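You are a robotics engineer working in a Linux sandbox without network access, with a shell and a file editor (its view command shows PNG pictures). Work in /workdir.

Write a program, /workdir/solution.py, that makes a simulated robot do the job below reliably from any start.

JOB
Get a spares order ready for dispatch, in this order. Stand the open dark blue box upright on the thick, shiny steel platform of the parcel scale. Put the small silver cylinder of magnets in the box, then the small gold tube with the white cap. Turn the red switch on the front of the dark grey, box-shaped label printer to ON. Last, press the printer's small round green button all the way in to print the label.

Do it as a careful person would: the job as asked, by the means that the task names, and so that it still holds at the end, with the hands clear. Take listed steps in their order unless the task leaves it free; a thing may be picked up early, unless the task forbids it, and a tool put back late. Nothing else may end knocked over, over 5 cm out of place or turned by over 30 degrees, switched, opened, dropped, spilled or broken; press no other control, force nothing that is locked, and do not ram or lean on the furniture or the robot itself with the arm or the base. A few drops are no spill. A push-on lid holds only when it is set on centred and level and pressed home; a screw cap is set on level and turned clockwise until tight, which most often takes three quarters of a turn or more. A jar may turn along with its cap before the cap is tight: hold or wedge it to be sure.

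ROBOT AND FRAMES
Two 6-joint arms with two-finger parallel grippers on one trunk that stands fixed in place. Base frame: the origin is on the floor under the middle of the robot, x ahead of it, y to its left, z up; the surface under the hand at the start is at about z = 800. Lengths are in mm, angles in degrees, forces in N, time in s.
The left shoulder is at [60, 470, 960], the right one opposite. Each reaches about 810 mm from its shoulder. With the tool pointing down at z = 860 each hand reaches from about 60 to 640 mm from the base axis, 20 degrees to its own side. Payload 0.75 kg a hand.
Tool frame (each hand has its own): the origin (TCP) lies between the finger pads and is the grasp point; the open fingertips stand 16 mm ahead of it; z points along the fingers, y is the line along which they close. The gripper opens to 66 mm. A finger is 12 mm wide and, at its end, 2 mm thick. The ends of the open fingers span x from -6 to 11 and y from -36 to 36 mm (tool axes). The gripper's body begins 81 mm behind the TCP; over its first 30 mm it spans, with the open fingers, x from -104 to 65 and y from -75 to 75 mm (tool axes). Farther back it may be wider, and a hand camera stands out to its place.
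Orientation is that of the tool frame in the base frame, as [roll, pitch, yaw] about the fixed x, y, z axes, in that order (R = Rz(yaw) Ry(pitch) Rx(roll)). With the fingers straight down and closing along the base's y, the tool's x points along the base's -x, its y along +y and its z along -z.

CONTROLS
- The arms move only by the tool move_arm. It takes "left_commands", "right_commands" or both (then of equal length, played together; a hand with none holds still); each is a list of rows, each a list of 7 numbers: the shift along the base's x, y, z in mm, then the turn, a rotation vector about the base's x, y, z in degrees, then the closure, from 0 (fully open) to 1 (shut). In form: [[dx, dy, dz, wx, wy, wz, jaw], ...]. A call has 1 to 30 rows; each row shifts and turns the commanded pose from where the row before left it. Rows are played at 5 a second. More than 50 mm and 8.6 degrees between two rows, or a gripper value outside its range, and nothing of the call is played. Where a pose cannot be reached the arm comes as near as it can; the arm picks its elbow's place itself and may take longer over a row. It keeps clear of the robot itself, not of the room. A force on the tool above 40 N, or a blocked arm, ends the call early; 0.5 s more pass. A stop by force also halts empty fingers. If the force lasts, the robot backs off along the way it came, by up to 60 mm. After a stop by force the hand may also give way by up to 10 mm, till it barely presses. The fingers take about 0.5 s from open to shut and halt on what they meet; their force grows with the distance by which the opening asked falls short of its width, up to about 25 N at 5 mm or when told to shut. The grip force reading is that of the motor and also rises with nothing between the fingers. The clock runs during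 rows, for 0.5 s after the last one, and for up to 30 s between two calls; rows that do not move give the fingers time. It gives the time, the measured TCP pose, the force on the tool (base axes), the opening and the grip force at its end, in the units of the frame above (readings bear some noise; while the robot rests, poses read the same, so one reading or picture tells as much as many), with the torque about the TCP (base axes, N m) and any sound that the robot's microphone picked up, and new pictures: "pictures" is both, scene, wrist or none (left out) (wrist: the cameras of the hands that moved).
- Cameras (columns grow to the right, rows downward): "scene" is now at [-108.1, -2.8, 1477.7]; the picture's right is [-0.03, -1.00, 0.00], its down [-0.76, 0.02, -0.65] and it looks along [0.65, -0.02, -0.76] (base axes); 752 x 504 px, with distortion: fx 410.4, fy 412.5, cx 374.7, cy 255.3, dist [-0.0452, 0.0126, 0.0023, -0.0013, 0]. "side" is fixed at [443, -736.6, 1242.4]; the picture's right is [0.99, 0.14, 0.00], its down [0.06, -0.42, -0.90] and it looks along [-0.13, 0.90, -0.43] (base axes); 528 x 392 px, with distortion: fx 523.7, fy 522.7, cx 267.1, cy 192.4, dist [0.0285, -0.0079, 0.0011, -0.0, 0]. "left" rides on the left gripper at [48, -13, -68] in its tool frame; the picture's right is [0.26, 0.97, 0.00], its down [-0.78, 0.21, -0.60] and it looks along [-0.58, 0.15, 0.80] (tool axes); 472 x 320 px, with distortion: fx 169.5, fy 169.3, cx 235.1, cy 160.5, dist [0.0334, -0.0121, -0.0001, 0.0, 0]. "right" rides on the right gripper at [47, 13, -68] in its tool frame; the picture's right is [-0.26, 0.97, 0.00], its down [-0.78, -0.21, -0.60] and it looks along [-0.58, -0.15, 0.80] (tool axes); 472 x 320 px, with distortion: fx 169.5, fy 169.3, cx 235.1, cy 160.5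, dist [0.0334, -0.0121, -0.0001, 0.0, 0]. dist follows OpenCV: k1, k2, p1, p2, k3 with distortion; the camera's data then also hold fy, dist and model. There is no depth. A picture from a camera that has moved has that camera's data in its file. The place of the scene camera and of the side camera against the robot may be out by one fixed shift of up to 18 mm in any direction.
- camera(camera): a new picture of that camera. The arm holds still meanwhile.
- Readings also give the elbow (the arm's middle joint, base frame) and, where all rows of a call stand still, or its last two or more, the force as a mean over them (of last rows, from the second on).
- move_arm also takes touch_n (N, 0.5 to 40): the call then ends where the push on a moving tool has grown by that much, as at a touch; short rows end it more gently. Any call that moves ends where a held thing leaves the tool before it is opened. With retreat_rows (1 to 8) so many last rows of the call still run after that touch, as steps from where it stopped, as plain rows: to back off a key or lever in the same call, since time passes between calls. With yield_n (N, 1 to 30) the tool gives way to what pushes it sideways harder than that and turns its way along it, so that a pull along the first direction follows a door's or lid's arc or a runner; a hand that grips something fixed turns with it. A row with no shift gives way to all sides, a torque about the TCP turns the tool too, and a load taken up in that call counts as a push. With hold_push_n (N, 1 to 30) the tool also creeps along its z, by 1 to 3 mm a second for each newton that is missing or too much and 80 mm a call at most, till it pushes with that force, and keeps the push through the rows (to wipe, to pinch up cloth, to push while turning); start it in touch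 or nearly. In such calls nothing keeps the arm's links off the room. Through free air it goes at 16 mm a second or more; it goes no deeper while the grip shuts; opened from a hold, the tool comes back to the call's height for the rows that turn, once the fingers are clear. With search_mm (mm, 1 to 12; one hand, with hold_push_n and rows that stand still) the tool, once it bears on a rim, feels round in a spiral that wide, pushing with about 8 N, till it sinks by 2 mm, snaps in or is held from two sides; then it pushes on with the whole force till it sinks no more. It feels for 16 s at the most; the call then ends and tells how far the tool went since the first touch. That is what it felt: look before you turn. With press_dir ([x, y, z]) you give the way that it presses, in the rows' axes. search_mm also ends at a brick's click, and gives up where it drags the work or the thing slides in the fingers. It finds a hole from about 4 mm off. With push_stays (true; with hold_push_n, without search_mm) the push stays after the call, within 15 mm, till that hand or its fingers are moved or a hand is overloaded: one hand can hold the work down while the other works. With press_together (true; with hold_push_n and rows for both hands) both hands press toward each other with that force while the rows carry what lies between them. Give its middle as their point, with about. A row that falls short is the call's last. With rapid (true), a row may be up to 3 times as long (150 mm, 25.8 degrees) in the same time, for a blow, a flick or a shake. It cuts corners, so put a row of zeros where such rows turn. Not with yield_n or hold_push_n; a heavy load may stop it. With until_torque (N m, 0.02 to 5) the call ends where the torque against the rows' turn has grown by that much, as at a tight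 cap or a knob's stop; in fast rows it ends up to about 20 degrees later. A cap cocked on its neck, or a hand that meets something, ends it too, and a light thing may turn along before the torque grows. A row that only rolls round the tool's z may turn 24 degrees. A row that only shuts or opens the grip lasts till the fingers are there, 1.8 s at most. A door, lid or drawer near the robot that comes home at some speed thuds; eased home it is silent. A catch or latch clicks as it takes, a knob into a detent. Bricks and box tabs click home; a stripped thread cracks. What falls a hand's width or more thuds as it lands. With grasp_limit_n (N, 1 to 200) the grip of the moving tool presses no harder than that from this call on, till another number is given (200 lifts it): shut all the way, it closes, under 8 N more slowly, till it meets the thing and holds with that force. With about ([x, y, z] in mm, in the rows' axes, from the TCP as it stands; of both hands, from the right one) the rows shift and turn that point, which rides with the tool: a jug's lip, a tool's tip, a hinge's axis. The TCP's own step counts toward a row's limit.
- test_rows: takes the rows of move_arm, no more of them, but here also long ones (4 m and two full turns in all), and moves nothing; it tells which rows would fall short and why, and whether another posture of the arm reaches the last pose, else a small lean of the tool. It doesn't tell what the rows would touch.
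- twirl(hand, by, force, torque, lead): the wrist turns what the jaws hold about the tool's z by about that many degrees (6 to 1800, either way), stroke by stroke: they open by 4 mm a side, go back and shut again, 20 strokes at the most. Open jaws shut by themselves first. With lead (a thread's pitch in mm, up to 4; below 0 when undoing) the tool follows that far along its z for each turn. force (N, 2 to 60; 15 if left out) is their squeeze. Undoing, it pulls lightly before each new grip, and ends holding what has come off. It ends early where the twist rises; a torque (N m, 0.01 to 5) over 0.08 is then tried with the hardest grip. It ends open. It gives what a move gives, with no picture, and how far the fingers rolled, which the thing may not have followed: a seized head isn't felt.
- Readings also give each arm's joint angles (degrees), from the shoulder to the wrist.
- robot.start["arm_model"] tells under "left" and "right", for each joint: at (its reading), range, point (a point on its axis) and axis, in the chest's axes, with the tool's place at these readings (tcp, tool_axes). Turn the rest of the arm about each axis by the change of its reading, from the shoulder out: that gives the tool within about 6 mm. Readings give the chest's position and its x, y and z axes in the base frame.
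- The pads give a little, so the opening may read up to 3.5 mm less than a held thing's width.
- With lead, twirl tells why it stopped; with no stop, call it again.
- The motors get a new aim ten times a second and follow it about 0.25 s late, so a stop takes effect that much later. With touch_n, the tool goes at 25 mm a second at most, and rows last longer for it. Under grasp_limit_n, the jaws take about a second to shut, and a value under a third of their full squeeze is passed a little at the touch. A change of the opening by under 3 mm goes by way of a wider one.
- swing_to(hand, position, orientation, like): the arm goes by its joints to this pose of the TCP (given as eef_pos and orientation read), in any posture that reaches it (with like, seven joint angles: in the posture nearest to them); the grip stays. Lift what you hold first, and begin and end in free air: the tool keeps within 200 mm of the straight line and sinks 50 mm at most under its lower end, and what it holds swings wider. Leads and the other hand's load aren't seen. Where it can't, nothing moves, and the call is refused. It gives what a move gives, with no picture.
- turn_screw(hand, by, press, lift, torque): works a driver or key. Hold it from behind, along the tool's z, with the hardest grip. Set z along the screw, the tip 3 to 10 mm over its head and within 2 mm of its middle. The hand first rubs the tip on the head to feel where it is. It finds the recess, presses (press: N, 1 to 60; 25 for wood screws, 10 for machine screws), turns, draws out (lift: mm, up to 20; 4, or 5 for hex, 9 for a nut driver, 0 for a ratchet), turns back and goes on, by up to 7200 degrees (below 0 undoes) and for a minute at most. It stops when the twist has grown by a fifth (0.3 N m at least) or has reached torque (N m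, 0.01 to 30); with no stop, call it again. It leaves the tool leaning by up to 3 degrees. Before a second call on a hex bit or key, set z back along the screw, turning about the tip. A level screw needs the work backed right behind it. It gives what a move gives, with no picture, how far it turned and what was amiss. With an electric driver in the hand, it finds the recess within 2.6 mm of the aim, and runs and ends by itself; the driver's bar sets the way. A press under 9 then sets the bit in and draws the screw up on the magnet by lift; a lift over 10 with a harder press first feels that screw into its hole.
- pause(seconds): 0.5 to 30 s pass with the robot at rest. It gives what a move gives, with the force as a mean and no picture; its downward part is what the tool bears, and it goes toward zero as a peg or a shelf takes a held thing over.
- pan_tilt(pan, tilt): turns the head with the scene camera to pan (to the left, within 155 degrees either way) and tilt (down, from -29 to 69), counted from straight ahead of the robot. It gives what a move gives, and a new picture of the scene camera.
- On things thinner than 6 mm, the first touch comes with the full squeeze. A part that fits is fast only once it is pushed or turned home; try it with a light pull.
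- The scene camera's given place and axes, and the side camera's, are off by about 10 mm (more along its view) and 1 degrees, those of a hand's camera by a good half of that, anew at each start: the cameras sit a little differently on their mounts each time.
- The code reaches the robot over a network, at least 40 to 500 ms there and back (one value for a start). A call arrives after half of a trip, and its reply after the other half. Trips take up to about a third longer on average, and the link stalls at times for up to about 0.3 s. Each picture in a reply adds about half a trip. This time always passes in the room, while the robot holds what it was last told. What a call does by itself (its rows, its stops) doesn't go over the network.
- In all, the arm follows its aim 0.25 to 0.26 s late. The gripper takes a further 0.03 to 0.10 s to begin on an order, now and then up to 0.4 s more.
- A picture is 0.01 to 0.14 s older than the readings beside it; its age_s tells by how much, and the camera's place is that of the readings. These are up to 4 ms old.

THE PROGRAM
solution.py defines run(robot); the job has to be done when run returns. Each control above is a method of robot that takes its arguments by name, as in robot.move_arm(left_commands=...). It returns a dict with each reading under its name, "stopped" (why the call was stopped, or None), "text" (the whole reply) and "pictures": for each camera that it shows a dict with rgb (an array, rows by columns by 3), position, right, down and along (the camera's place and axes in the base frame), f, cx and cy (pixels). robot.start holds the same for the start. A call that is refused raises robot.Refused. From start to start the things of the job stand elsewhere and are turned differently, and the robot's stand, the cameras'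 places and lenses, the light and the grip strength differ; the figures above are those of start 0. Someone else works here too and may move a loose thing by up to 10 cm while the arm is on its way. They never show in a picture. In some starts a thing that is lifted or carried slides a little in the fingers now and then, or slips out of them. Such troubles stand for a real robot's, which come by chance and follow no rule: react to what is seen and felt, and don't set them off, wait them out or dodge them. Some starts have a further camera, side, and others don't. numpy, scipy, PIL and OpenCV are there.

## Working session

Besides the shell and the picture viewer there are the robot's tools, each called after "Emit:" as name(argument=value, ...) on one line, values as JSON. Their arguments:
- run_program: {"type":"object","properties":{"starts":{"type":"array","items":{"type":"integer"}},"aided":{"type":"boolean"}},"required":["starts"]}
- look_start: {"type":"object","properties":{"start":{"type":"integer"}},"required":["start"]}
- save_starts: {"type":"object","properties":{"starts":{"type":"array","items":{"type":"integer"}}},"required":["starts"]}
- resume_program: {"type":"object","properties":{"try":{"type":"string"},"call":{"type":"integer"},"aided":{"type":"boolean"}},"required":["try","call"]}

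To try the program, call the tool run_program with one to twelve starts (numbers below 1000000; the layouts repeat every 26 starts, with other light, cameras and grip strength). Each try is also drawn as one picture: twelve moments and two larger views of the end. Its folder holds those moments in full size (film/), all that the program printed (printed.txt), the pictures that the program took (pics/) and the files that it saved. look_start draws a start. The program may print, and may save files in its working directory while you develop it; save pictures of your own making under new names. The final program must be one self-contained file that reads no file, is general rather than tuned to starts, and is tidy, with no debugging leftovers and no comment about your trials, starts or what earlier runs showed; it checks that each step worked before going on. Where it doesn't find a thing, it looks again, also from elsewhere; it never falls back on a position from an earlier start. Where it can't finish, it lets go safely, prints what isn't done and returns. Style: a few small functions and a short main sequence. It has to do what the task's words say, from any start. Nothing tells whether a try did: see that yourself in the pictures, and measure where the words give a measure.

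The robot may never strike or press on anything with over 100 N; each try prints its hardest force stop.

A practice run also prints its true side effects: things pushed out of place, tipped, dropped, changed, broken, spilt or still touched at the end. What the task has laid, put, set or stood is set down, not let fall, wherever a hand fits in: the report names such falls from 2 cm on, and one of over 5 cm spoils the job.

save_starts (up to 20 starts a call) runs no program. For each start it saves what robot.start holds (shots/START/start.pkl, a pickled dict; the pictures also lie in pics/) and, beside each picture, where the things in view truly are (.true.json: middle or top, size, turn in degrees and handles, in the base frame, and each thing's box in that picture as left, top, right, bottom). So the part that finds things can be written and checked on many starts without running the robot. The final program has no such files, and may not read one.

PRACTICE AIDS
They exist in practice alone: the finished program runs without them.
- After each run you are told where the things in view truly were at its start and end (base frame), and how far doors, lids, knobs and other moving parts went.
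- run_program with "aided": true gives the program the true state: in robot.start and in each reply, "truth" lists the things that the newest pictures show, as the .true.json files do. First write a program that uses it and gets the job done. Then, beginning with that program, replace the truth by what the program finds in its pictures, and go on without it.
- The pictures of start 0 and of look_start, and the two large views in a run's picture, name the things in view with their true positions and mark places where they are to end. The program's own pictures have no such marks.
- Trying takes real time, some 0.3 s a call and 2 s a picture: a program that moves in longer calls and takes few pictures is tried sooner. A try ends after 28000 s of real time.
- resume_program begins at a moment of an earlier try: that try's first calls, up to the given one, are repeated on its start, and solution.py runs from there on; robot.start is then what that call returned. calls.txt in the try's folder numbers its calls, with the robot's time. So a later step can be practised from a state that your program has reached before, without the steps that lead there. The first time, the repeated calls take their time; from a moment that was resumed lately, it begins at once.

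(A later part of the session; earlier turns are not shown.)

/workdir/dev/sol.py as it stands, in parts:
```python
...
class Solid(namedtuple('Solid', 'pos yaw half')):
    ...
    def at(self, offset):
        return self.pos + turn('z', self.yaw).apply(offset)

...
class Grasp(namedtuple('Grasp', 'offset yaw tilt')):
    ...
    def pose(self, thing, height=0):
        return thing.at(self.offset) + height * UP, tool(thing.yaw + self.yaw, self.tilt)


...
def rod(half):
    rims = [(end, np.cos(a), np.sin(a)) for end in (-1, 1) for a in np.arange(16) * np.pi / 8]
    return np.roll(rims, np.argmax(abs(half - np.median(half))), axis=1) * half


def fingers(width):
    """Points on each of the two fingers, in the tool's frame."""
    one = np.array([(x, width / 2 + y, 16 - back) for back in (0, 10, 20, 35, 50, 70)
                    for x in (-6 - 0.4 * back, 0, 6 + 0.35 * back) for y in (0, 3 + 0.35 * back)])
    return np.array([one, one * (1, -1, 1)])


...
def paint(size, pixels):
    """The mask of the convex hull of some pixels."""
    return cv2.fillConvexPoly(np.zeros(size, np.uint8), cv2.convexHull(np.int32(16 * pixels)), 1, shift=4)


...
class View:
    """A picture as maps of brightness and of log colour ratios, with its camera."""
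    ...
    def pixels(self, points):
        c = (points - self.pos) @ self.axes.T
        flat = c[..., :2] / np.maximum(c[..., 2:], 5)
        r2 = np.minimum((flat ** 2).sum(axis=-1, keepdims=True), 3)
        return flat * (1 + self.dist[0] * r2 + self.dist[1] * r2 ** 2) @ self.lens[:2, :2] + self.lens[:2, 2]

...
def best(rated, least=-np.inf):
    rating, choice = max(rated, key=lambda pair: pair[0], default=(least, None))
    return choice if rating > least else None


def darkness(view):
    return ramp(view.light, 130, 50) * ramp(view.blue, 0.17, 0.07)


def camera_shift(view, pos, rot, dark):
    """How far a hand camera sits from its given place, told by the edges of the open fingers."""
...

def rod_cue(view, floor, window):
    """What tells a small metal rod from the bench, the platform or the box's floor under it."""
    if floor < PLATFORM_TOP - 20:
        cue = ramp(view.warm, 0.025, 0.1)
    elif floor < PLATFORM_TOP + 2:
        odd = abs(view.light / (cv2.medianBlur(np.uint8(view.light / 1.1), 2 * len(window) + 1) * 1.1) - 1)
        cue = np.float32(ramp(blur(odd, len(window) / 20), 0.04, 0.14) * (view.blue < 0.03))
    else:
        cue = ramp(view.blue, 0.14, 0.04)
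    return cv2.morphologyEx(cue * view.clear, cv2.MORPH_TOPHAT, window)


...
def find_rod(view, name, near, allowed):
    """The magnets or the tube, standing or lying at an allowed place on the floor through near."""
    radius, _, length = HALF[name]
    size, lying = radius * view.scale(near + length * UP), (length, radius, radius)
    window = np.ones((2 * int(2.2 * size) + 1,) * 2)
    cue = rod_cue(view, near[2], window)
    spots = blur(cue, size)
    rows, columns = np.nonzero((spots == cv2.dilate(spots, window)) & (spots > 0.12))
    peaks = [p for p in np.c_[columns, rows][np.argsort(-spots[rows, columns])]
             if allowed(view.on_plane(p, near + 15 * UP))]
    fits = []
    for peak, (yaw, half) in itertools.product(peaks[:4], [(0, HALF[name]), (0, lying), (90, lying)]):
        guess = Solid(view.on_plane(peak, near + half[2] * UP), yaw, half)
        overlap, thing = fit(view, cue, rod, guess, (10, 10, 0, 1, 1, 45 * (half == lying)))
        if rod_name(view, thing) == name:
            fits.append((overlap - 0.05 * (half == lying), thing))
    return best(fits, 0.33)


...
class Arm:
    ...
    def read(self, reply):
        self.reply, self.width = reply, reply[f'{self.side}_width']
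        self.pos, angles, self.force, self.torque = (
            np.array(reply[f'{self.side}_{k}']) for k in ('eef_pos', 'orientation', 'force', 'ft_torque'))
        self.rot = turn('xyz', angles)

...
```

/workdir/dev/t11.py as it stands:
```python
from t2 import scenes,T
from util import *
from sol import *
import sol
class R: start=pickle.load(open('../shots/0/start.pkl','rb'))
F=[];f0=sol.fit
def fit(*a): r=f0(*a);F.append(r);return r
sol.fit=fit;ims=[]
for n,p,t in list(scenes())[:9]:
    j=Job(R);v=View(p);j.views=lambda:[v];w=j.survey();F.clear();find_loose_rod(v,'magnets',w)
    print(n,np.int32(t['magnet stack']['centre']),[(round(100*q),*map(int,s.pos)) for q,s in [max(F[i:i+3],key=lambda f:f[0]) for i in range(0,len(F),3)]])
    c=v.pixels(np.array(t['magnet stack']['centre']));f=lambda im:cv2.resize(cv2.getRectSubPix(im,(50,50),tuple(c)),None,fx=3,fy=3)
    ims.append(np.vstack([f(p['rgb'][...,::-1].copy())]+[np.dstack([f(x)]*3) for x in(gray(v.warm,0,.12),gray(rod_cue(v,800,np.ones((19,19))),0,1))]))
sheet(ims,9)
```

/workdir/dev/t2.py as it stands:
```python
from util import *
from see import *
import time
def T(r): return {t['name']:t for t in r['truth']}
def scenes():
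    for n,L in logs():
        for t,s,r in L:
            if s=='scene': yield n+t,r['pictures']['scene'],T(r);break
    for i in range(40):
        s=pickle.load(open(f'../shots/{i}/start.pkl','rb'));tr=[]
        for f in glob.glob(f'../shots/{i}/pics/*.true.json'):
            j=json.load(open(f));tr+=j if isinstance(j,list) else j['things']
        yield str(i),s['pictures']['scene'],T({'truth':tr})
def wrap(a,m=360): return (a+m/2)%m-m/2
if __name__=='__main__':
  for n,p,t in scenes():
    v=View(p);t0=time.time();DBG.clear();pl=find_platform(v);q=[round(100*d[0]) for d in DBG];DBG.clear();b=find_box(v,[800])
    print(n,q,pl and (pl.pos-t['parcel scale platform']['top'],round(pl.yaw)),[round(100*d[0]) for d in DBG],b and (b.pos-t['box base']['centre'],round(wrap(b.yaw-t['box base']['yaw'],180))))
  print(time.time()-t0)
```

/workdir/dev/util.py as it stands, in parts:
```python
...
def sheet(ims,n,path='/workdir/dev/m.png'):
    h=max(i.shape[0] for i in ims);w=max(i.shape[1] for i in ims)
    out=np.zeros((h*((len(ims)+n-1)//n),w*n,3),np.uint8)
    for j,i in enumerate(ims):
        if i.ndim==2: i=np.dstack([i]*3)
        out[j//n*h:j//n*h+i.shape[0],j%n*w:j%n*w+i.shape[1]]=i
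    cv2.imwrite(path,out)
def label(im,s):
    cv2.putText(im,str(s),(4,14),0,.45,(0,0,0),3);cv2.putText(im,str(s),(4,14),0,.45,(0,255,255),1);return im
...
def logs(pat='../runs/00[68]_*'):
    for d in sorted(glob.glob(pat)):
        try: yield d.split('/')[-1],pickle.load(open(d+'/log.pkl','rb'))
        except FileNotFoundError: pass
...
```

View /workdir/dev/m.png

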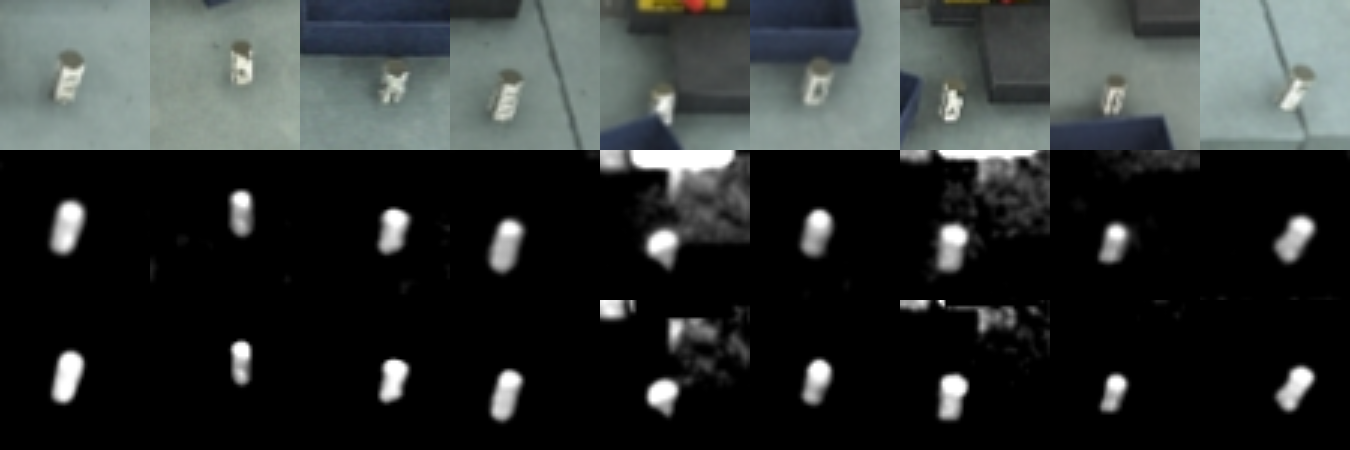

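```bash
cd /workdir/dev; python - <<'E'
s=open('sol.py').read()
s=s.replace('''def rod_cue(view, floor, window):''','''def rod_cue(view, floor, span):''')
s=s.replace('2 * len(window) + 1','span').replace('len(window) / 20','span / 40')
s=s.replace('''    return cv2.morphologyEx(cue * view.clear, cv2.MORPH_TOPHAT, window)''','''    return np.minimum(*(cv2.morphologyEx(cue * view.clear, cv2.MORPH_TOPHAT, np.ones(line))
                        for line in ((1, span), (span, 1))))''')
s=s.replace('''    cue = rod_cue(view, near[2], window)''','''    cue = rod_cue(view, near[2], 2 * len(window) + 1)''')
s=s.replace("return best(fits, 0.33)","return best(fits, 0.4)")
open('sol.py','w').write(s)
E
sed -i 's/np.ones((19,19))/39/' t11.py; python t11.py; cat sol.py harness.py > ../solution.py
```

```text
006_start2box [ 349 -205  820] [(83, 319, 189, 809), (67, 346, -199, 820), (30, 355, 294, 809)]
008_start1box [372  13 820] [(76, 370, 117, 809), (56, 384, 0, 820), (32, 432, 345, 809)]
008_start11box [ 308 -117  820] [(78, 250, 26, 820), (68, 302, -130, 820), (28, 361, 233, 809), (23, 375, 463, 808)]
008_start12box [ 456 -248  820] [(81, 338, 113, 809), (59, 436, -230, 820), (32, 441, 308, 809)]
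008_start19box [493 -95 820] [(79, 316, 161, 808), (52, 467, -82, 820), (31, 388, 361, 809)]
008_start20box [ 280 -174  820] [(78, 279, 195, 809), (58, 273, -166, 820), (28, 354, 308, 809)]
008_start22box [ 489 -173  820] [(80, 302, 59, 820), (66, 464, -150, 820), (29, 392, 474, 809), (29, 389, 255, 809)]
008_start4box [ 371 -175  820] [(74, 213, 139, 820), (55, 350, -162, 819), (32, 334, 257, 809)]
008_start5box [ 307 -342  820] [(79, 349, 10, 809), (63, 294, -353, 820), (30, 406, 237, 809), (23, 403, 481, 809)]
```

Emit:
run_program(starts=[2,12])

```text
start 2: the program ran to its end; ended at 466 s after 223 calls; force stops 0; side effects: none; picture: runs/009_start2/film.png
truly, at the start (base frame, mm): box base middle [392.0, -75.0, 822.0], turned 81.0 degrees; parcel scale platform top [500.0, 250.0, 859.0], turned -90.0 degrees; magnet stack middle [349.0, -205.0, 820.0], turned -30.0 degrees; eyelet refill tube middle [313.0, 194.0, 825.0], turned 12.0 degrees; label printer power switch middle [537.0, -168.0, 875.0], turned to 0.0 degrees (shut 0.0, open 90.0); label printer print button middle [540.0, -290.0, 860.0], slid to -0.0 (shut 0.0, open 5.0); label printer lid middle [655.0, -220.0, 918.0], turned to -0.0 degrees (shut 0.0, open 100.0); parcel scale pan middle [500.0, 250.0, 854.0], slid to 1.2 (shut -2.0, open 10.0); parcel scale middle [528.0, 250.0, 1000.0], turned -90.0 degrees; parcel scale tare button middle [655.0, 150.0, 1159.0], slid to -0.0 (shut 0.0, open 5.0)
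truly, at the end (base frame, mm): box base middle [449.0, 256.0, 883.0], turned 88.0 degrees; parcel scale platform top [500.0, 250.0, 859.0], turned -90.0 degrees; magnet stack middle [452.0, 221.0, 883.0], turned -32.0 degrees; eyelet refill tube middle [451.0, 284.0, 888.0], turned -79.0 degrees; label printer power switch middle [537.0, -168.0, 875.0], turned to 0.0 degrees (shut 0.0, open 90.0); label printer print button middle [540.0, -290.0, 860.0], slid to -0.0 (shut 0.0, open 5.0); parcel scale pan middle [500.0, 250.0, 854.0], slid to 1.4 (shut -2.0, open 10.0); parcel scale middle [528.0, 250.0, 1000.0], turned -90.0 degrees; sample carton middle [380.0, 720.0, 875.0], turned -88.0 degrees; parcel scale power switch middle [652.0, 340.0, 1149.0], turned to 0.0 degrees (shut 0.0, open 90.0); dispatch bench labels drawer middle [391.0, 400.0, 681.0], slid to 0.0 (shut 0.0, open 328.0)
truly, parts that move: label printer power switch turns from 0 (shut) to 90 (open) degrees: 0 at the start, 0 to 0 on the way, 0 at the end; label printer print button slides from 0 (shut) to 5 (open) mm: -0 at the start, -0 to -0 on the way, -0 at the end; label printer lid turns from 0 (shut) to 100 (open) degrees: -0 at the start, -0 to -0 on the way, -0 at the end; parcel scale pan slides from -2 (shut) to 10 (open) mm: 1.2 at the start, 1.2 to 2.2 on the way, 1.4 at the end; parcel scale tare button slides from 0 (shut) to 5 (open) mm: -0 at the start, -0 to -0 on the way, -0 at the end; parcel scale power switch turns from 0 (shut) to 90 (open) degrees: 0 at the start, 0 to 0 on the way, 0 at the end; dispatch bench labels drawer slides from 0 (shut) to 328 (open) mm: 0 at the start, 0 to 0 on the way, 0 at the end
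Setback: the fingers met something above the box
Setback: the fingers met something above the magnets
Setback: the tube not seen in the box
Setback: lost sight of the tube
Setback: could not find the tube
Setback: no way to grasp the tube
Setback: lost sight of the tube
Not done: put the tube in the box; switch the printer on; print the label

start 12: the program ran to its end; ended at 568 s after 290 calls; force stops 4, the hardest at 44 N; side effects: printer power is still touched; picture: runs/009_start12/film.png
truly, at the start (base frame, mm): box base middle [473.0, -59.0, 822.0], turned -12.0 degrees; parcel scale platform top [600.0, 250.0, 859.0], turned -90.0 degrees; magnet stack middle [456.0, -248.0, 820.0], turned -49.0 degrees; eyelet refill tube middle [348.0, 106.0, 825.0], turned 61.0 degrees; label printer power switch middle [637.0, -168.0, 875.0], turned to 0.0 degrees (shut 0.0, open 90.0); label printer print button middle [640.0, -290.0, 860.0], slid to -0.0 (shut 0.0, open 5.0); parcel scale pan middle [600.0, 250.0, 854.0], slid to 1.2 (shut -2.0, open 10.0); parcel scale middle [628.0, 250.0, 1000.0], turned -90.0 degrees; parcel scale tare button middle [755.0, 150.0, 1159.0], slid to -0.0 (shut 0.0, open 5.0)
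truly, at the end (base frame, mm): box base middle [528.0, 252.0, 883.0], turned -89.0 degrees; parcel scale platform top [600.0, 250.0, 859.0], turned -90.0 degrees; magnet stack middle [527.0, 220.0, 872.0], turned 1.0 degrees; eyelet refill tube middle [529.0, 282.0, 888.0], turned 17.0 degrees; label printer power switch middle [637.0, -168.0, 875.0], turned to -0.0 degrees (shut 0.0, open 90.0); label printer print button middle [640.0, -290.0, 860.0], slid to -0.0 (shut 0.0, open 5.0); label printer lid middle [755.0, -220.0, 918.0], turned to -0.0 degrees (shut 0.0, open 100.0); label roll middle [920.0, -440.0, 832.0], turned -86.0 degrees; sample carton middle [480.0, 720.0, 875.0], turned -88.0 degrees; parcel scale pan middle [600.0, 250.0, 854.0], slid to 1.4 (shut -2.0, open 10.0); parcel scale middle [628.0, 250.0, 1000.0], turned -90.0 degrees; dispatch bench labels drawer middle [491.0, 400.0, 681.0], slid to 0.0 (shut 0.0, open 328.0); parcel scale tare button middle [755.0, 150.0, 1159.0], slid to -0.0 (shut 0.0, open 5.0)
truly, parts that move: label printer power switch turns from 0 (shut) to 90 (open) degrees: 0 at the start, 0 to 0.1 on the way, -0 at the end; label printer print button slides from 0 (shut) to 5 (open) mm: -0 at the start, -0 to -0 on the way, -0 at the end; parcel scale pan slides from -2 (shut) to 10 (open) mm: 1.2 at the start, 1.2 to 2.2 on the way, 1.4 at the end; parcel scale tare button slides from 0 (shut) to 5 (open) mm: -0 at the start, -0 to -0 on the way, -0 at the end; dispatch bench labels drawer slides from 0 (shut) to 328 (open) mm: 0 at the start, 0 to 0 on the way, 0 at the end; label printer lid turns from 0 (shut) to 100 (open) degrees: -0 at the start, -0 to -0 on the way, -0 at the end; parcel scale power switch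 turns from 0 (shut) to 90 (open) degrees: 0 at the start, 0 to 0 on the way, 0 at the end
Setback: stopped in row 1 (right hand): the held thing left the tool; the commanded pose is now the measured one
Setback: stopped in row 2 (right hand): the force on the tool passed its limit at 44 N (the readings are from after the stop); the commanded pose is now the measured one
Setback: stopped in row 2 (right hand): the force on the tool passed its limit at 40 N (the readings are from after the stop); the commanded pose is now the measured one
Setback: the tube not seen in the box
Setback: stopped in row 7 (right hand): the force on the tool passed its limit at 40 N (the readings are from after the stop); the commanded pose is now the measured one
Setback: no good hold of the switch
Setback: no good hold of the switch
Setback: no good hold of the switch
Setback: no good hold of the switch
.attempt(step, 5):
           ~~~~~~~~~~~^^^^^^^^^
  File "solution.py", line 718, in attempt
    self.let_go()
    ~~~~~~~~~~~^^
  File "solution.py", line 615, in let_go
    arm.withdraw()
    ~~~~~~~~~~~~^^
  File "solution.py", line 413, in withdraw
    self.grip(min(WIDE_OPEN, max(self.opening, self.width + 20)))
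    ~~~~~~~~~^^^^^^^^^^^^^^^^^^^^^^^^^^^^^^^^^^^^^^^^^^^^^^^^^^^^
  File "solution.py", line 754, in g
    try: r = f(*a, **k)
             ~^^^^^^^^^
  File "solution.py", line 383, in grip
    self.play(np.zeros(6), 2)
    ~~~~~~~~~^^^^^^^^^^^^^^^^
  File "solution.py", line 754, in g
    try: r = f(*a, **k)
             ~^^^^^^^^^
  File "solution.py", line 357, in play
    raise Setback(why)
<run_path>.Setback: stopped in row 1 (right hand): the force on the tool passed its limit at 40 N (the readings are from after the stop); the commanded pose is now the measured one
```

```bash
cd /workdir; f(){ sed 's/  */ /g; s/\[ /[/g' | cut -c1-190; }; grep -v -E "camera_shift| fit " runs/009_start12/out.txt | awk '/best_grasp right magnets/{p=1} p' | head -32 | f; echo; grep -v camera_shift runs/009_start12/out.txt | awk '/swing/{p=1} p' | head -30 | f
```

```text
[36] best_grasp right magnets -> G([0. 0. 7.] 30 0) | [278.8 -421.7 1061.7] F[11.5 4.5 7.4] w66.0
[37] move right [437. -230.9 917. ] R[-180. 0. -150.] {'within': 15.0} -> False | [430.9 -235.7 915.1] F[-13.4 -8.7 -1.2] w66.0
[38] find_again magnets -> S([450.5 -249.7 820. ] 0 (9, 9, 20)) 
[38] best_grasp right magnets -> G([0. 0. 7.] 30 0) | [431.9 -234.9 914.6] F[-12.6 -9.5 0.4] w66.0
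[39] move right [450.5 -249.7 892. ] R[-180. 0. -150.] {'within': 7.5} -> False | [450.3 -246.6 893.5] F[-6.2 -3.3 3.4] w66.0
[40] find_again magnets -> S([453.5 -248.1 820. ] 0 (9, 9, 20)) 
[42] move right [453.5 -248.1 869. ] R[-180. 0. -150.] {'within': 3.0} -> False | [454.2 -248.3 868.5] F[3.3 2.3 6.7] w66.0
[43] find_again magnets -> S([455.1 -249.1 820. ] 0 (9, 9, 20)) 
[44] grip right 42 -> None | [453.6 -248.6 865.7] F[2.7 1.5 4.5] w42.2
[46] move right [455.1 -249.1 827. ] R[-180. 0. -150.] {'within': 2, 'step': 5, 'touch_n': 16} -> False | [455.6 -249.3 827. ] F[3.2 3. 6.6] w42.2
[47] grip right 0 -> None | [455.2 -249.6 825.9] F[3.8 2.5 8.7] w17.0
[47] best_grasp left magnets 35 -> G([0. 0. 7.] 285 8) | [284.1 419.1 1084.5] F[11. -4.4 6.5] w66.0
[47] relay_spot left right magnets G([0. 0. 7.] 30 0) -> S([352.3 -20. 820. ] 30 (9, 9, 20)) | [284.1 419.1 1084.5] F[11. -4.4 6.5] w66.0
[49] play RAISED stopped in row 1 (right hand): the held thing left the tool; the commanded pose is now the measured one
[49] move RAISED stopped in row 1 (right hand): the held thing left the tool; the commanded pose is now the measured one
[50] grip right 20.00 -> None | [451.1 -252.4 878.8] F[4.9 3.4 3.4] w20.1
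[52] move right [451.1 -252.4 948.8] R[-179.9 -2.4 -150. ] {'step': 12} -> False | [452.1 -252.1 948.2] F[-1.9 -0.8 -8.9] w20.1
[53] grip right 66 -> None | [452.1 -251.9 949.3] F[-1.2 -1.1 -9.5] w66.0
[54] move right [452.1 -251.9 960. ] {'within': 25} -> False | [452.4 -252.1 958.2] F[-0.1 0. -9.9] w66.0
[55] move right [280. -423.2 1060. ] R[180. 0. 180.] {'step': 35, 'within': 40} -> False | [285.3 -419.5 1076.8] F[11.5 3.3 6.4] w66.0
[56] survey box -> {platform:S([564.8 253.7 859. ] 1 (140, 160, 0)) plate:S([619.6 -151.8 875. ] 2 (0, 40, 40)) box:S([499. 251.6 881. ] -82 (70, 50, 22.5)) magnets:S([424. -218.5 809. ] -52
[56] best_grasp left magnets 20 -> None | [284.1 419.1 1084.5] F[11. -4.4 6.5] w66.0
[56] best_grasp right magnets -> G([0. 0. 8.] 0 0) | [285.3 -419.5 1076.8] F[11.5 3.3 6.4] w66.0
[57] move right [424. -218.5 907. ] R[180. 0. 128.] {'within': 15.0} -> False | [416.3 -225.8 908.8] F[-12.6 -10.2 -0.9] w66.0
[58] find_again magnets -> S([430. -231.2 820. ] -0 (9, 9, 20)) 
[58] best_grasp right magnets -> G([0. 0. 7.] 30 0) | [416.8 -224.9 907.8] F[-12.4 -9.2 0.1] w66.0
[59] move right [430. -231.2 892. ] R[-180. 0. -150.] {'within': 7.5} -> False | [428.8 -229.9 892.2] F[-14.7 -9.1 0.1] w66.0
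[60] find_again magnets -> S([436.8 -232.1 809. ] -68 (20, 9, 9)) 
[62] move right [436.8 -232.1 858. ] R[180. 0. 142.5] {'within': 3.0} -> False | [437. -232. 856.9] F[3.7 2.8 5.1] w66.0
[63] find_again magnets -> S([436. -230.6 820. ] 0 (9, 9, 20)) 
[64] grip right 42 -> None | [436.5 -233.2 855.6] F[-3.4 -2.5 2.3] w42.2
[71] play RAISED stopped in row 2 (right hand): the force on the tool passed its limit at 44 N (the readings are from after the stop); the commanded pose is now the measured one

[204] swing right [471.5 -206.9 975. ] R[-180. 60. -178.1] [35, 0, 0, 110, 60, -40, -40] -> None | [472.4 -206.3 973.8] F[2.6 0.2 4.9] w65.6
[206] move right [490.1 -166.2 925. ] R[-180. 65. -178.1] {'within': 3} -> False | [490.7 -164.6 923.9] F[-7.9 -11.8 3.5] w65.6
[207] fit S([619.7 -151.8 875. ] 2 (0, 40, 40)) 25 30 30 4 3 3 -> 0.91 S([647.2 -183.6 859.5] 2 (0, 40, 40)) 
[207] find_plate S([619.7 -151.8 875. ] 2 (0, 40, 40)) -> S([647.2 -183.6 859.5] 2 (0, 40, 40)) 
[207] pointer_angle S([647.2 -183.6 859.5] 2 (0, 40, 40)) -> -42.74 
[208] grip right 66 -> None | [490.9 -163.9 924.3] F[-5.6 -8.4 3.2] w65.6
[210] move right [566.2 -186.3 870.5] R[-110.2 45.4 -102.7] {'within': 3} -> False | [566.7 -187.1 870.4] F[-11.1 -10.2 6.9] w65.6
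[211] fit S([647.2 -183.6 859.5] 2 (0, 40, 40)) 25 30 30 4 3 3 -> 0.87 S([661.4 -188.5 864.6] 2 (0, 40, 40)) 
[211] find_plate S([647.2 -183.6 859.5] 2 (0, 40, 40)) -> S([661.4 -188.5 864.6] 2 (0, 40, 40)) 
[211] pointer_angle S([661.4 -188.5 864.6] 2 (0, 40, 40)) -> -38.67 
[212] grip right 36 -> None | [567.7 -187.3 870.7] F[-10.9 -8.7 6.9] w35.4
[213] move right [607.4 -190.3 870.2] R[-110.2 45.4 -102.7] {'within': 3} -> False | [606.4 -189.3 870.9] F[-13.1 -9.3 7. ] w35.4
[214] fit S([661.4 -188.5 864.6] 2 (0, 40, 40)) 25 30 30 4 3 3 -> 0.91 S([665.3 -185.1 866.6] 2 (0, 40, 40)) 
[214] find_plate S([661.4 -188.5 864.6] 2 (0, 40, 40)) -> S([665.3 -185.1 866.6] 2 (0, 40, 40)) 
[214] pointer_angle S([665.3 -185.1 866.6] 2 (0, 40, 40)) -> -40.83 
[215] play RAISED stopped in row 7 (right hand): the force on the tool passed its limit at 40 N (the readings are from after the stop); the commanded pose is now the measured one
[215] move RAISED stopped in row 7 (right hand): the force on the tool passed its limit at 40 N (the readings are from after the stop); the commanded pose is now the measured one
[216] grip right 56.00 -> None | [631.7 -184.5 868.7] F[-3.2 -0.7 -0.3] w56.1
[218] move right [563.8 -186.9 885.5] R[-110.2 45.9 -102.8] {'step': 12} -> False | [564.3 -187.7 885.3] F[13.3 11. -10.2] w56.1
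[219] grip right 66 -> None | [563.6 -187. 886.3] F[9.6 7.9 -9.2] w66.0
[221] move right [535.7 -199.5 916.6] R[-180. 65. -178.1] {'within': 3} -> False | [534.2 -197.4 916.5] F[11.6 13.1 -7. ] w66.0
[222] fit S([665.3 -185.1 866.6] 2 (0, 40, 40)) 25 30 30 4 3 3 -> 0.93 S([654.9 -183.7 865.8] 2 (0, 40, 40)) 
[222] find_plate S([665.3 -185.1 866.6] 2 (0, 40, 40)) -> S([654.9 -183.7 865.8] 2 (0, 40, 40)) 
[222] pointer_angle S([654.9 -183.7 865.8] 2 (0, 40, 40)) -> -41.28 
[223] grip right 66 -> None | [533.9 -197.8 916.7] F[9.3 9.8 -8. ] w66.0
[226] move right [574. -186.4 876.8] R[-110.7 46.8 -103.5] {'within': 3} -> False | [574.6 -185.7 876.4] F[-10. -10.9 6.5] w66.0
[227] fit S([654.9 -183.7 865.8] 2 (0, 40, 40)) 25 30 30 4 3 3 -> 0.88 S([661.5 -186.8 864.7] 1 (0, 40, 40)) 
[227] find_plate S([654.9 -183.7 865.8] 2 (0, 40, 40)) -> S([661.5 -186.8 864.7] 1 (0, 40, 40)) 
[227] pointer_angle S([661.5 -186.8 864.7] 1 (0, 40, 40)) -> -39.08 
[228] grip right 36 -> None | [575. -185.4 876.8] F[-6.5 -7.7 5.2] w36.0
```

```bash
cd /workdir/dev; cat > show.py <<'E'
import sys
from util import *
def calls(run): return pickle.load(open(glob.glob(f'/workdir/runs/{run}*/calls.pkl')[0] if not glob.glob(f'/workdir/runs/{run}/calls.pkl') else f'/workdir/runs/{run}/calls.pkl','rb'))
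if __name__=='__main__':
    ims=[]
    for a in sys.argv[1:]:
        if '_' in a: L=calls(a);run=a;continue
        for cam,p in L[int(a)][3]['pictures'].items():
            im=p['rgb'][...,::-1];im=im[:260,46:426] if cam!='scene' else im[110:370,170:550]
            ims.append(label(im.copy(),f'{run} {a} {cam}'))
    sheet(ims,min(4,len(ims)))
E
python show.py 009_start12 56 58 60 63 207 211 214 230; grep -E "^\[(58|60|63|6[5-9]|7[0-3])\]" ../runs/009_start12/out.txt | sed 's/  */ /g; s/\[ /[/g' | cut -c1-150; grep -E "^\[23[0-4]\]" ../runs/009_start12/out.txt | sed 's/  */ /g; s/\[ /[/g' | cut -c1-190;  grep camera_shift ../runs/009_start12/out.txt | sed 's/.*->//; s/  */ /g' | tr -d '\n'
```

```text
[58] camera_shift [416.8 -224.9 907.8] R[-179.1 0.9 127.4] -> [3.2 2.2 5.1] 
[58] fit S([429.8 -231.5 820. ] 0 (9, 9, 20)) 10 10 0 1 1 0 -> 0.69 S([430. -231.2 820. ] 0 (9, 9, 20)) 
[58] fit S([431.8 -235.2 809. ] 0 (20, 9, 9)) 10 10 0 1 1 45 -> 0.72 S([433.8 -239.7 809. ] -68 (20, 9, 9)) 
[58] fit S([431.8 -235.2 809. ] 90 (20, 9, 9)) 10 10 0 1 1 45 -> 0.71 S([433.8 -239.8 809. ] 112 (20, 9, 9)) 
[58] find_again magnets -> S([430. -231.2 820. ] -0 (9, 9, 20)) 
[58] best_grasp right magnets -> G([0. 0. 7.] 30 0) | [416.8 -224.9 907.8] F[-12.4 -9.2 0.1] w66.0
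[60] camera_shift [429.6 -229.3 892.2] R[179.3 -1.1 -150.1] -> [3. 2.1 5.1] 
[60] fit S([433.1 -233. 820. ] 0 (9, 9, 20)) 10 10 0 1 1 0 -> 0.52 S([432.7 -238.4 820. ] 0 (9, 9, 20)) 
[60] fit S([436.8 -232.6 809. ] 0 (20, 9, 9)) 10 10 0 1 1 45 -> 0.77 S([436.8 -232.1 809. ] -68 (20, 9, 9)) 
[60] fit S([436.8 -232.6 809. ] 90 (20, 9, 9)) 10 10 0 1 1 45 -> 0.78 S([436.8 -232.1 809. ] 112 (20, 9, 9)) 
[60] find_again magnets -> S([436.8 -232.1 809. ] -68 (20, 9, 9)) 
[63] camera_shift [436.7 -232.6 856.1] R[-179.6 0. 142.1] -> [3.3 2.3 5. ] 
[63] fit S([435.1 -230.8 820. ] 0 (9, 9, 20)) 10 10 0 1 1 0 -> 0.67 S([436. -230.6 820. ] 0 (9, 9, 20)) 
[63] fit S([437.5 -234.8 809. ] 0 (20, 9, 9)) 10 10 0 1 1 45 -> 0.70 S([440.1 -239.8 809. ] -70 (20, 9, 9)) 
[63] fit S([437.5 -234.8 809. ] 90 (20, 9, 9)) 10 10 0 1 1 45 -> 0.70 S([440.2 -239.7 809. ] 110 (20, 9, 9)) 
[63] find_again magnets -> S([436. -230.6 820. ] 0 (9, 9, 20)) 
[71] play RAISED stopped in row 2 (right hand): the force on the tool passed its limit at 44 N (the readings are from after the stop); the commanded p
[71] move RAISED stopped in row 2 (right hand): the force on the tool passed its limit at 44 N (the readings are from after the stop); the commanded p
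[72] grip right 61.80 -> None | [437.3 -230.2 833.5] F[-5.2 -3.2 -0.6] w61.9
[230] move right [607.5 -188.7 870.3] R[-110.7 46.8 -103.5] {'within': 3} -> False | [608.1 -188.5 870.8] F[-13.4 -8.4 6.5] w36.0
[231] fit S([661.5 -186.8 864.7] 2 (0, 40, 40)) 25 30 30 4 3 3 -> 0.91 S([665.1 -185.4 866.8] 3 (0, 40, 40)) 
[231] find_plate S([661.5 -186.8 864.7] 2 (0, 40, 40)) -> S([665.1 -185.4 866.8] 3 (0, 40, 40)) 
[231] pointer_angle S([665.1 -185.4 866.8] 3 (0, 40, 40)) -> -39.05 
[232] move right [637.1 -186.3 868.8] {'within': 2, 'step': 5, 'touch_n': 25} -> False | [637.1 -186.5 868.1] F[-15.3 -9.4 7.6] w36.0
[233] grip right 0 -> None | [637.5 -187.5 869.4] F[-18.9 -10.7 8.2] w28.6
[234] grip right 48.60 -> None | [637.9 -186.4 868.3] F[-7.4 -3.3 4.2] w48.6
 [-6.6 -3.5 8.5]  [-6.9 -4. 8.9]  [-7. -4. 8.9]  [2.9 2.9 4.6]  [3. 2.6 4.9]  [2.7 2.5 4.8]  [3.2 2.2 5.1]  [3. 2.1 5.1]  [3.3 2.3 5. ]  [3.6 2.3 5.1]  [2.8 2.1 5.1]  [3.3 2.1 4.9]  [2.7 2.3 5.2]  [2.7 1.6 5. ]  [2.8 1.7 4.7]  [-6.4 -3.4 9.1]  [-6.5 -3.2 9.1]  [-6.1 -3.3 9.4]  [-5.9 -3.1 9.8]  [-6.3 -3.6 9.4]  [-6.6 -3.3 9.3]  [-6.2 -3.4 9.5]  [-6. -3.3 10. ]  [-6.1 -3.1 9.6]  [3.3 2.3 4.9]  [3. 2. 4.7]  [3.3 2. 4.6]  [3.2 2. 5. ]  [3.4 1.7 5.1]  [3.2 1.8 5.3]  [3.2 1.9 5.2]  [3.4 1.8 5.1]  [3.3 1.9 5. ]  [2.9 1.7 5.6]  [3.4 1.4 5.2] 
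```

View /workdir/dev/m.png

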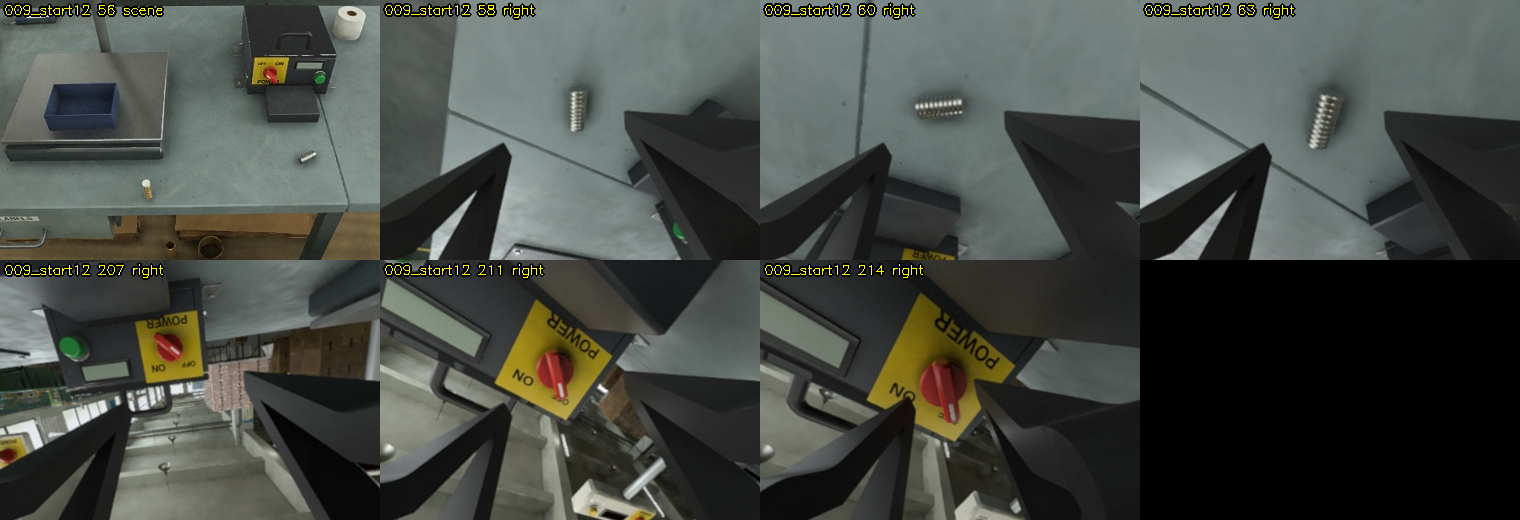

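```bash
cd /workdir; f(){ sed 's/  */ /g; s/\[ /[/g; s/R\[[^]]*\]//g' | cut -c1-170; }; grep -B2 -A1 -E "'touch_n': 16\} -> True" runs/009_start2/out.txt | f;  grep -B7 -E "find_packed_rod tube" runs/009_start2/out.txt | head -8 | f; cd dev; python - <<'E'
from show import *
from sol import *
import re
for run in('009_start2','009_start12'):
    L=calls(run)
    for l in open(f'../runs/{run}/out.txt'):
        if 'find_packed_rod' in l: print(l[:30].strip(),l.split('->')[1].strip()[:30])
E
```

```text
[17] find_again box -> S([393.4 -87.2 822.6] 80 (70, 50, 22.5)) 
[18] grip left 30 -> None | [405.1 -20.9 873.1] F[0.3 0.6 -4.9] w30.0
[19] play left [0. 0.2 -4.7 0. 0. 0. ] 9 {'touch_n': 16} -> True | [404.5 -20.4 865.9] F[15.9 -22.2 1. ] w30.0 T[25. 27. 3.]  j[-6.0, 81.1, 47.5] []
[19] move left [405.2 -19.3 830.6]  {'within': 2, 'step': 5, 'touch_n': 16} -> True | [404.5 -20.4 865.9] F[15.9 -22.2 1. ] w30.0
[20] grip left 50.00 -> None | [404.5 -20.3 861.6] F[18.5 -26.4 -0.2] w49.9
--
[36] find_again box -> S([387.2 -101.8 824. ] 82 (70, 50, 22.5)) 
[37] grip left 30 -> None | [341.3 -94.4 870.5] F[7.1 -10.1 3.3] w30.0
[38] play left [-0.3 -0. -4.8 -0.1 -0. -0. ] 8 {'touch_n': 16} -> True | [338.8 -91.9 826.2] F[-0.3 0.3 0.7] w29.8 T[-12. -27. 9.]  j[10.2, 69.4, -39.9] []
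[38] move left [338.7 -94.8 832. ]  {'within': 2, 'step': 5, 'touch_n': 16} -> True | [338.8 -91.9 826.2] F[-0.3 0.3 0.7] w29.8
[39] grip left 0 -> None | [338.5 -92.1 826.5] F[-0.8 3.9 0. ] w1.9
--
[92] find_again magnets -> S([292.3 -41.7 820. ] 0 (9, 9, 20)) 
[93] grip left 42 -> None | [293.1 -43.4 868.1] F[-5.2 10.6 -3.3] w41.7
[94] play left [-0.1 0.2 -4.6 -0. -0. -0. ] 9 {'touch_n': 16} -> True | [293.8 -45. 866.5] F[5.4 -13.5 1. ] w41.7 T[-7. 3. 2.]  j[0.2, 81.6, 5.8] []
[94] move left [292.3 -41.7 827. ]  {'within': 2, 'step': 5, 'touch_n': 16} -> True | [293.8 -45. 866.5] F[5.4 -13.5 1. ] w41.7
[95] grip left 61.70 -> None | [293.8 -44.3 866.6] F[-9.2 17.1 -4.6] w61.6
--
[106] find_again magnets -> S([292.5 -41.8 820. ] 0 (9, 9, 20)) 
[107] grip left 42 -> None | [291.8 -44.1 867.4] F[-5.2 11.3 0.4] w41.7
[109] play left [0.6 0.3 -3.1 0.3 0.1 0. ] 2 {'touch_n': 16} -> True | [290.9 -40.2 823.1] F[5. -12.1 -0.9] w41.7 T[-5. -9. 3.]  j[0.0, 75.8, 5.6] []
[109] move left [292.5 -41.8 827. ]  {'within': 2, 'step': 5, 'touch_n': 16} -> True | [290.9 -40.2 823.1] F[5. -12.1 -0.9] w41.7
[110] grip left 0 -> None | [290.7 -38.2 823.4] F[-2.6 6.6 0.3] w16.9
[129] find_packed_rod  magnets S([454.6 203.9 883. ] 0 (9, 9,
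[158] find_packed_rod  tube S( None
[166] find_packed_rod  tube S( None
[181] find_packed_rod  tube S( None
[206] find_packed_rod  tube S( None
[212] find_packed_rod  tube S( None
[158] find_packed_rod  magnets S([526.1 226.2 883. ] 0 (9, 9,
[190] find_packed_rod  tube S( None
[199] find_packed_rod  tube S( S([529.5 282.2 888. ] 0 (8, 8,
```

```bash
cd /workdir; cat runs/008_*/out.txt | grep STOP | grep "as was asked" | sed 's/stopped.*//; s/  */ /g; s/\[ /[/g; s/STOP \[[^]]*\]//' | tr -d '\n'; echo; grep -h "'step': 3," runs/009_*/out.txt | sed 's/  */ /g; s/\[ /[/g; s/{.*touch_n//' ; cd dev; python - <<'E'
from show import *
for run in('009_start2','009_start12'):
    L=calls(run);z=[]
    for n,f,k,r in L:
        if f=='move_arm':
            h='left' if 'left_commands' in k else 'right';rows=np.array(k[h+'_commands'])
            if rows[:,2].sum()<-10 and not r['stopped']: z.append(r[h+'_force'][2])
            if run=='009_start12' and 64<n<72: print(n,rows.sum(0)[:3],r[h+'_eef_pos'],r[h+'_force'])
    print(np.sort(z))
E
```

```text
  [-6.9 4. -0.3] 2.2   [4.6 -1.7 1.8] 16.3   [-9.8 2.5 -2.8] 14.4   [-2.2 3.4 -1.7] 1.8   [-4.2 -8.4 -0.9] 16.6   [0.4 0.6 0.5] 13.9   [-6.6 3.8 -0.3] 7.4   [-3.9 0.9 2.4] 0.0   [-17.6 8.4 -3.6] 16.7   [-11.9 4.2 -2.5] 14.3   [-7.9 4.8 -3.1] 2.2   [0.2 -1.2 0.6] 15.2   [-8.3 1.3 -1.8] 14.4   [-3.9 -1.7 1.1] 0.0   [-3.9 0.7 -0.5] 2.2   [-1.4 -2.6 -1.3] 16.8   [-3. 1. -2.3] 14.6   [-4. -5. -1.4] 16.5   [-11. 6.7 -3.4] 13.2   [-8.3 4.3 -2.7] 11.5   [-5.2 2.8 0.4] 1.8   [-5.2 -8.4 -1.8] 16.7   [-12.1 8.8 -1.6] 16.5   [-4.6 2.2 -1.6] 14.4   [-4.9 0.8 3.5] 0.0   [-1.2 -3.2 0. ] 16.8 
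[28] move left [575. 252.6 877.5] ': np.float64(10.4)} -> False | [575.6 253.7 892.3] F[6.5 -0.9 6.7] w2.0
[118] move right [354.2 0.4 805. ] ': np.float64(11.1)} -> True | [355. 1.3 818.6] F[7.6 13.4 3.8] w16.7
[152] move left [529.4 218.2 868. ] ': np.float64(8.3)} -> True | [528.9 219. 879.3] F[-7.1 2.4 -1.5] w16.7
[184] move left [529. 280.2 888. ] ': np.float64(6.9)} -> True | [529.6 280.6 900. ] F[-3.6 1.3 -0.1] w14.3
[50] move left [392.8 240.1 877.5] ': np.float64(6.8)} -> True | [395.2 239.2 882.5] F[-4. 3.2 1.5] w2.1
[76] move right [294.6 -21.5 815. ] ': np.float64(9.8)} -> True | [296. -19.5 827.8] F[1.1 4.8 1.4] w16.9
[123] move left [449.8 211.4 878. ] ': np.float64(8.6)} -> False | [450.8 211.3 883.9] F[4.3 -4.3 10.8] w16.9
[152] move left [452.4 274.8 888. ] ': np.float64(7.6)} -> True | [452.5 274.6 898.9] F[-6.3 1.6 -0.8] w14.4
[-5.8 -5.6 -5.6 -5.  -4.8 -4.7 -4.2 -4.1 -3.8 -3.6 -3.4 -3.2 -2.5 -1.9 -1.  -0.8 -0.7 -0.4  0.5  0.7  1.   1.1  2.   2.1  3.8  4.5  5.1  5.1  5.2  5.3  5.9  6.1  6.2  6.2  6.5  6.8  7.1  7.2  7.7
 10.8]
65 [ -0.5   2.6 -28.6] [436.9, -230.6, 833.5] [-3.9, -2.1, 10.4]
66 [-0.9  0.  -6.5] [440.8, -228.7, 833.2] [-1.1, -0.7, 15.8]
67 [-4.8 -1.9 -6.2] [440.7, -228.9, 832.9] [-1.6, -1.8, 19.3]
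68 [-4.7 -1.7 -5.9] [440.5, -229.0, 832.9] [3.3, 1.8, 25.2]
69 [-4.5 -1.6 -5.9] [440.4, -229.1, 832.8] [8.9, 3.6, 30.8]
70 [-4.4 -1.5 -5.8] [439.7, -229.2, 832.7] [3.8, 1.2, 34.7]
71 [-3.7 -1.4 -5.7] [437.2, -230.4, 833.3] [-3.2, -1.7, 1.3]
[-7.4 -5.6 -4.6 -4.4 -4.  -3.1 -2.6 -2.  -1.4 -1.2 -0.9 -0.7 -0.6 -0.2  0.1  0.7  3.   3.1  3.4  3.7  3.9  4.2  5.1  5.1  5.3  5.4  5.4  5.5  5.6  5.7  5.7  6.   6.1  6.1  6.1  6.1  6.3  6.5  6.5
  6.6  6.7  6.7  6.8  6.9  6.9  7.   7.4  9.9 10.4]
```

```bash
cd /workdir/dev; cat > t12.py <<'E'
from util import *
from t2 import T,scenes
from sol import *
import sol
NM={'magnets':'magnet stack','tube':'eyelet refill tube','box':'box base'}
def calibrated(L):
    st=L[0][2];V={h:View(st['pictures'][h]) for h in('left','right')};dark={h:darkness(V[h]) for h in V};sh={}
    for t,s,r in L:
        if s in V:
            if r[s+'_width']>65: dark[s]=np.minimum(dark[s],darkness(View(r['pictures'][s])));q,Q=pose(st,s);sh[s]=camera_shift(V[s],q,Rot.from_matrix(Q),dark[s])
            q,Q=pose(r,s);yield t,s,r,View(r['pictures'][s],sh[s],q+fingers(r[s+'_width'])@Q.T)
        elif s=='scene': yield t,s,r,View(r['pictures'][s])
def stats(v,b):
    m=paint(v.light.shape,v.pixels(b.at(rod(b.half))))>0
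    return np.r_[np.percentile((v.red-v.blue)[m],[92,96]),np.percentile(v.red[m],[92]),np.percentile(-v.blue[m],[92,96]),np.percentile(v.light[m],85)/100]*100
if __name__=='__main__':
  D={}
  for n,L in logs():
    for t,s,r,v in calibrated(L):
        for name in('magnets','tube'):
            if NM[name] not in T(r) or not(s=='scene' and t in('box','end') or t.split()[-1] in('far','near','after') and t.split()[0] in (name,'tube')): continue
            c=np.array(T(r)[NM[name]]['centre']);z=800 if c[2]<850 else 863
            if s!='scene' and norm(c-r[s+'_eef_pos'])>130: continue
            sol.rod_name=lambda v,t:name
            b=find_rod(v,name,np.r_[c[:2],z],lambda p:norm((p-c)[:2])<30)
            D.setdefault((name,s=='scene',z),[]).append(stats(v,b) if b else np.full(6,np.nan))
  for k in sorted(D): a=np.array(D[k]);print(k,len(a),np.isnan(a[:,0]).sum(),np.nanmin(a,0),np.nanmax(a,0))
E
python t12.py
```

```text
('magnets', False, 800) 44 0 [  6.2   6.4  -4.1   9.6   9.9 125.1] [ 19.7  26.4   2.2  17.9  21.7 207.5]
('magnets', False, 863) 18 0 [  4.1   4.3  -3.    6.    6.2 101.1] [ 48.7  53.9  12.6  36.2  40.8 239.9]
('magnets', True, 800) 19 0 [  3.1   5.3  -4.3   8.5   9.9 171.3] [ 13.8  16.9   0.6  15.7  17.7 217.8]
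('magnets', True, 863) 9 2 [  7.4   9.5  -1.1   7.1   9.  163.9] [ 12.2  16.5   3.8  11.5  15.  218.6]
('tube', False, 800) 18 0 [ 33.2  39.3   9.4  24.   28.5 211.6] [ 59.4  62.5  13.6  46.7  49.4 262.9]
('tube', False, 863) 9 0 [ 22.3  28.2   4.3  18.3  21.7 213.6] [ 47.6  53.5  12.4  35.2  39.6 262.8]
('tube', True, 800) 19 0 [ 46.7  50.2  10.   35.9  38.5 200.9] [ 62.9  66.2  14.7  49.   51.8 235.6]
('tube', True, 863) 9 1 [ 42.3  47.2  11.1  31.7  34.2 163.6] [ 50.   54.3  14.2  36.8  40.5 210.6]
```

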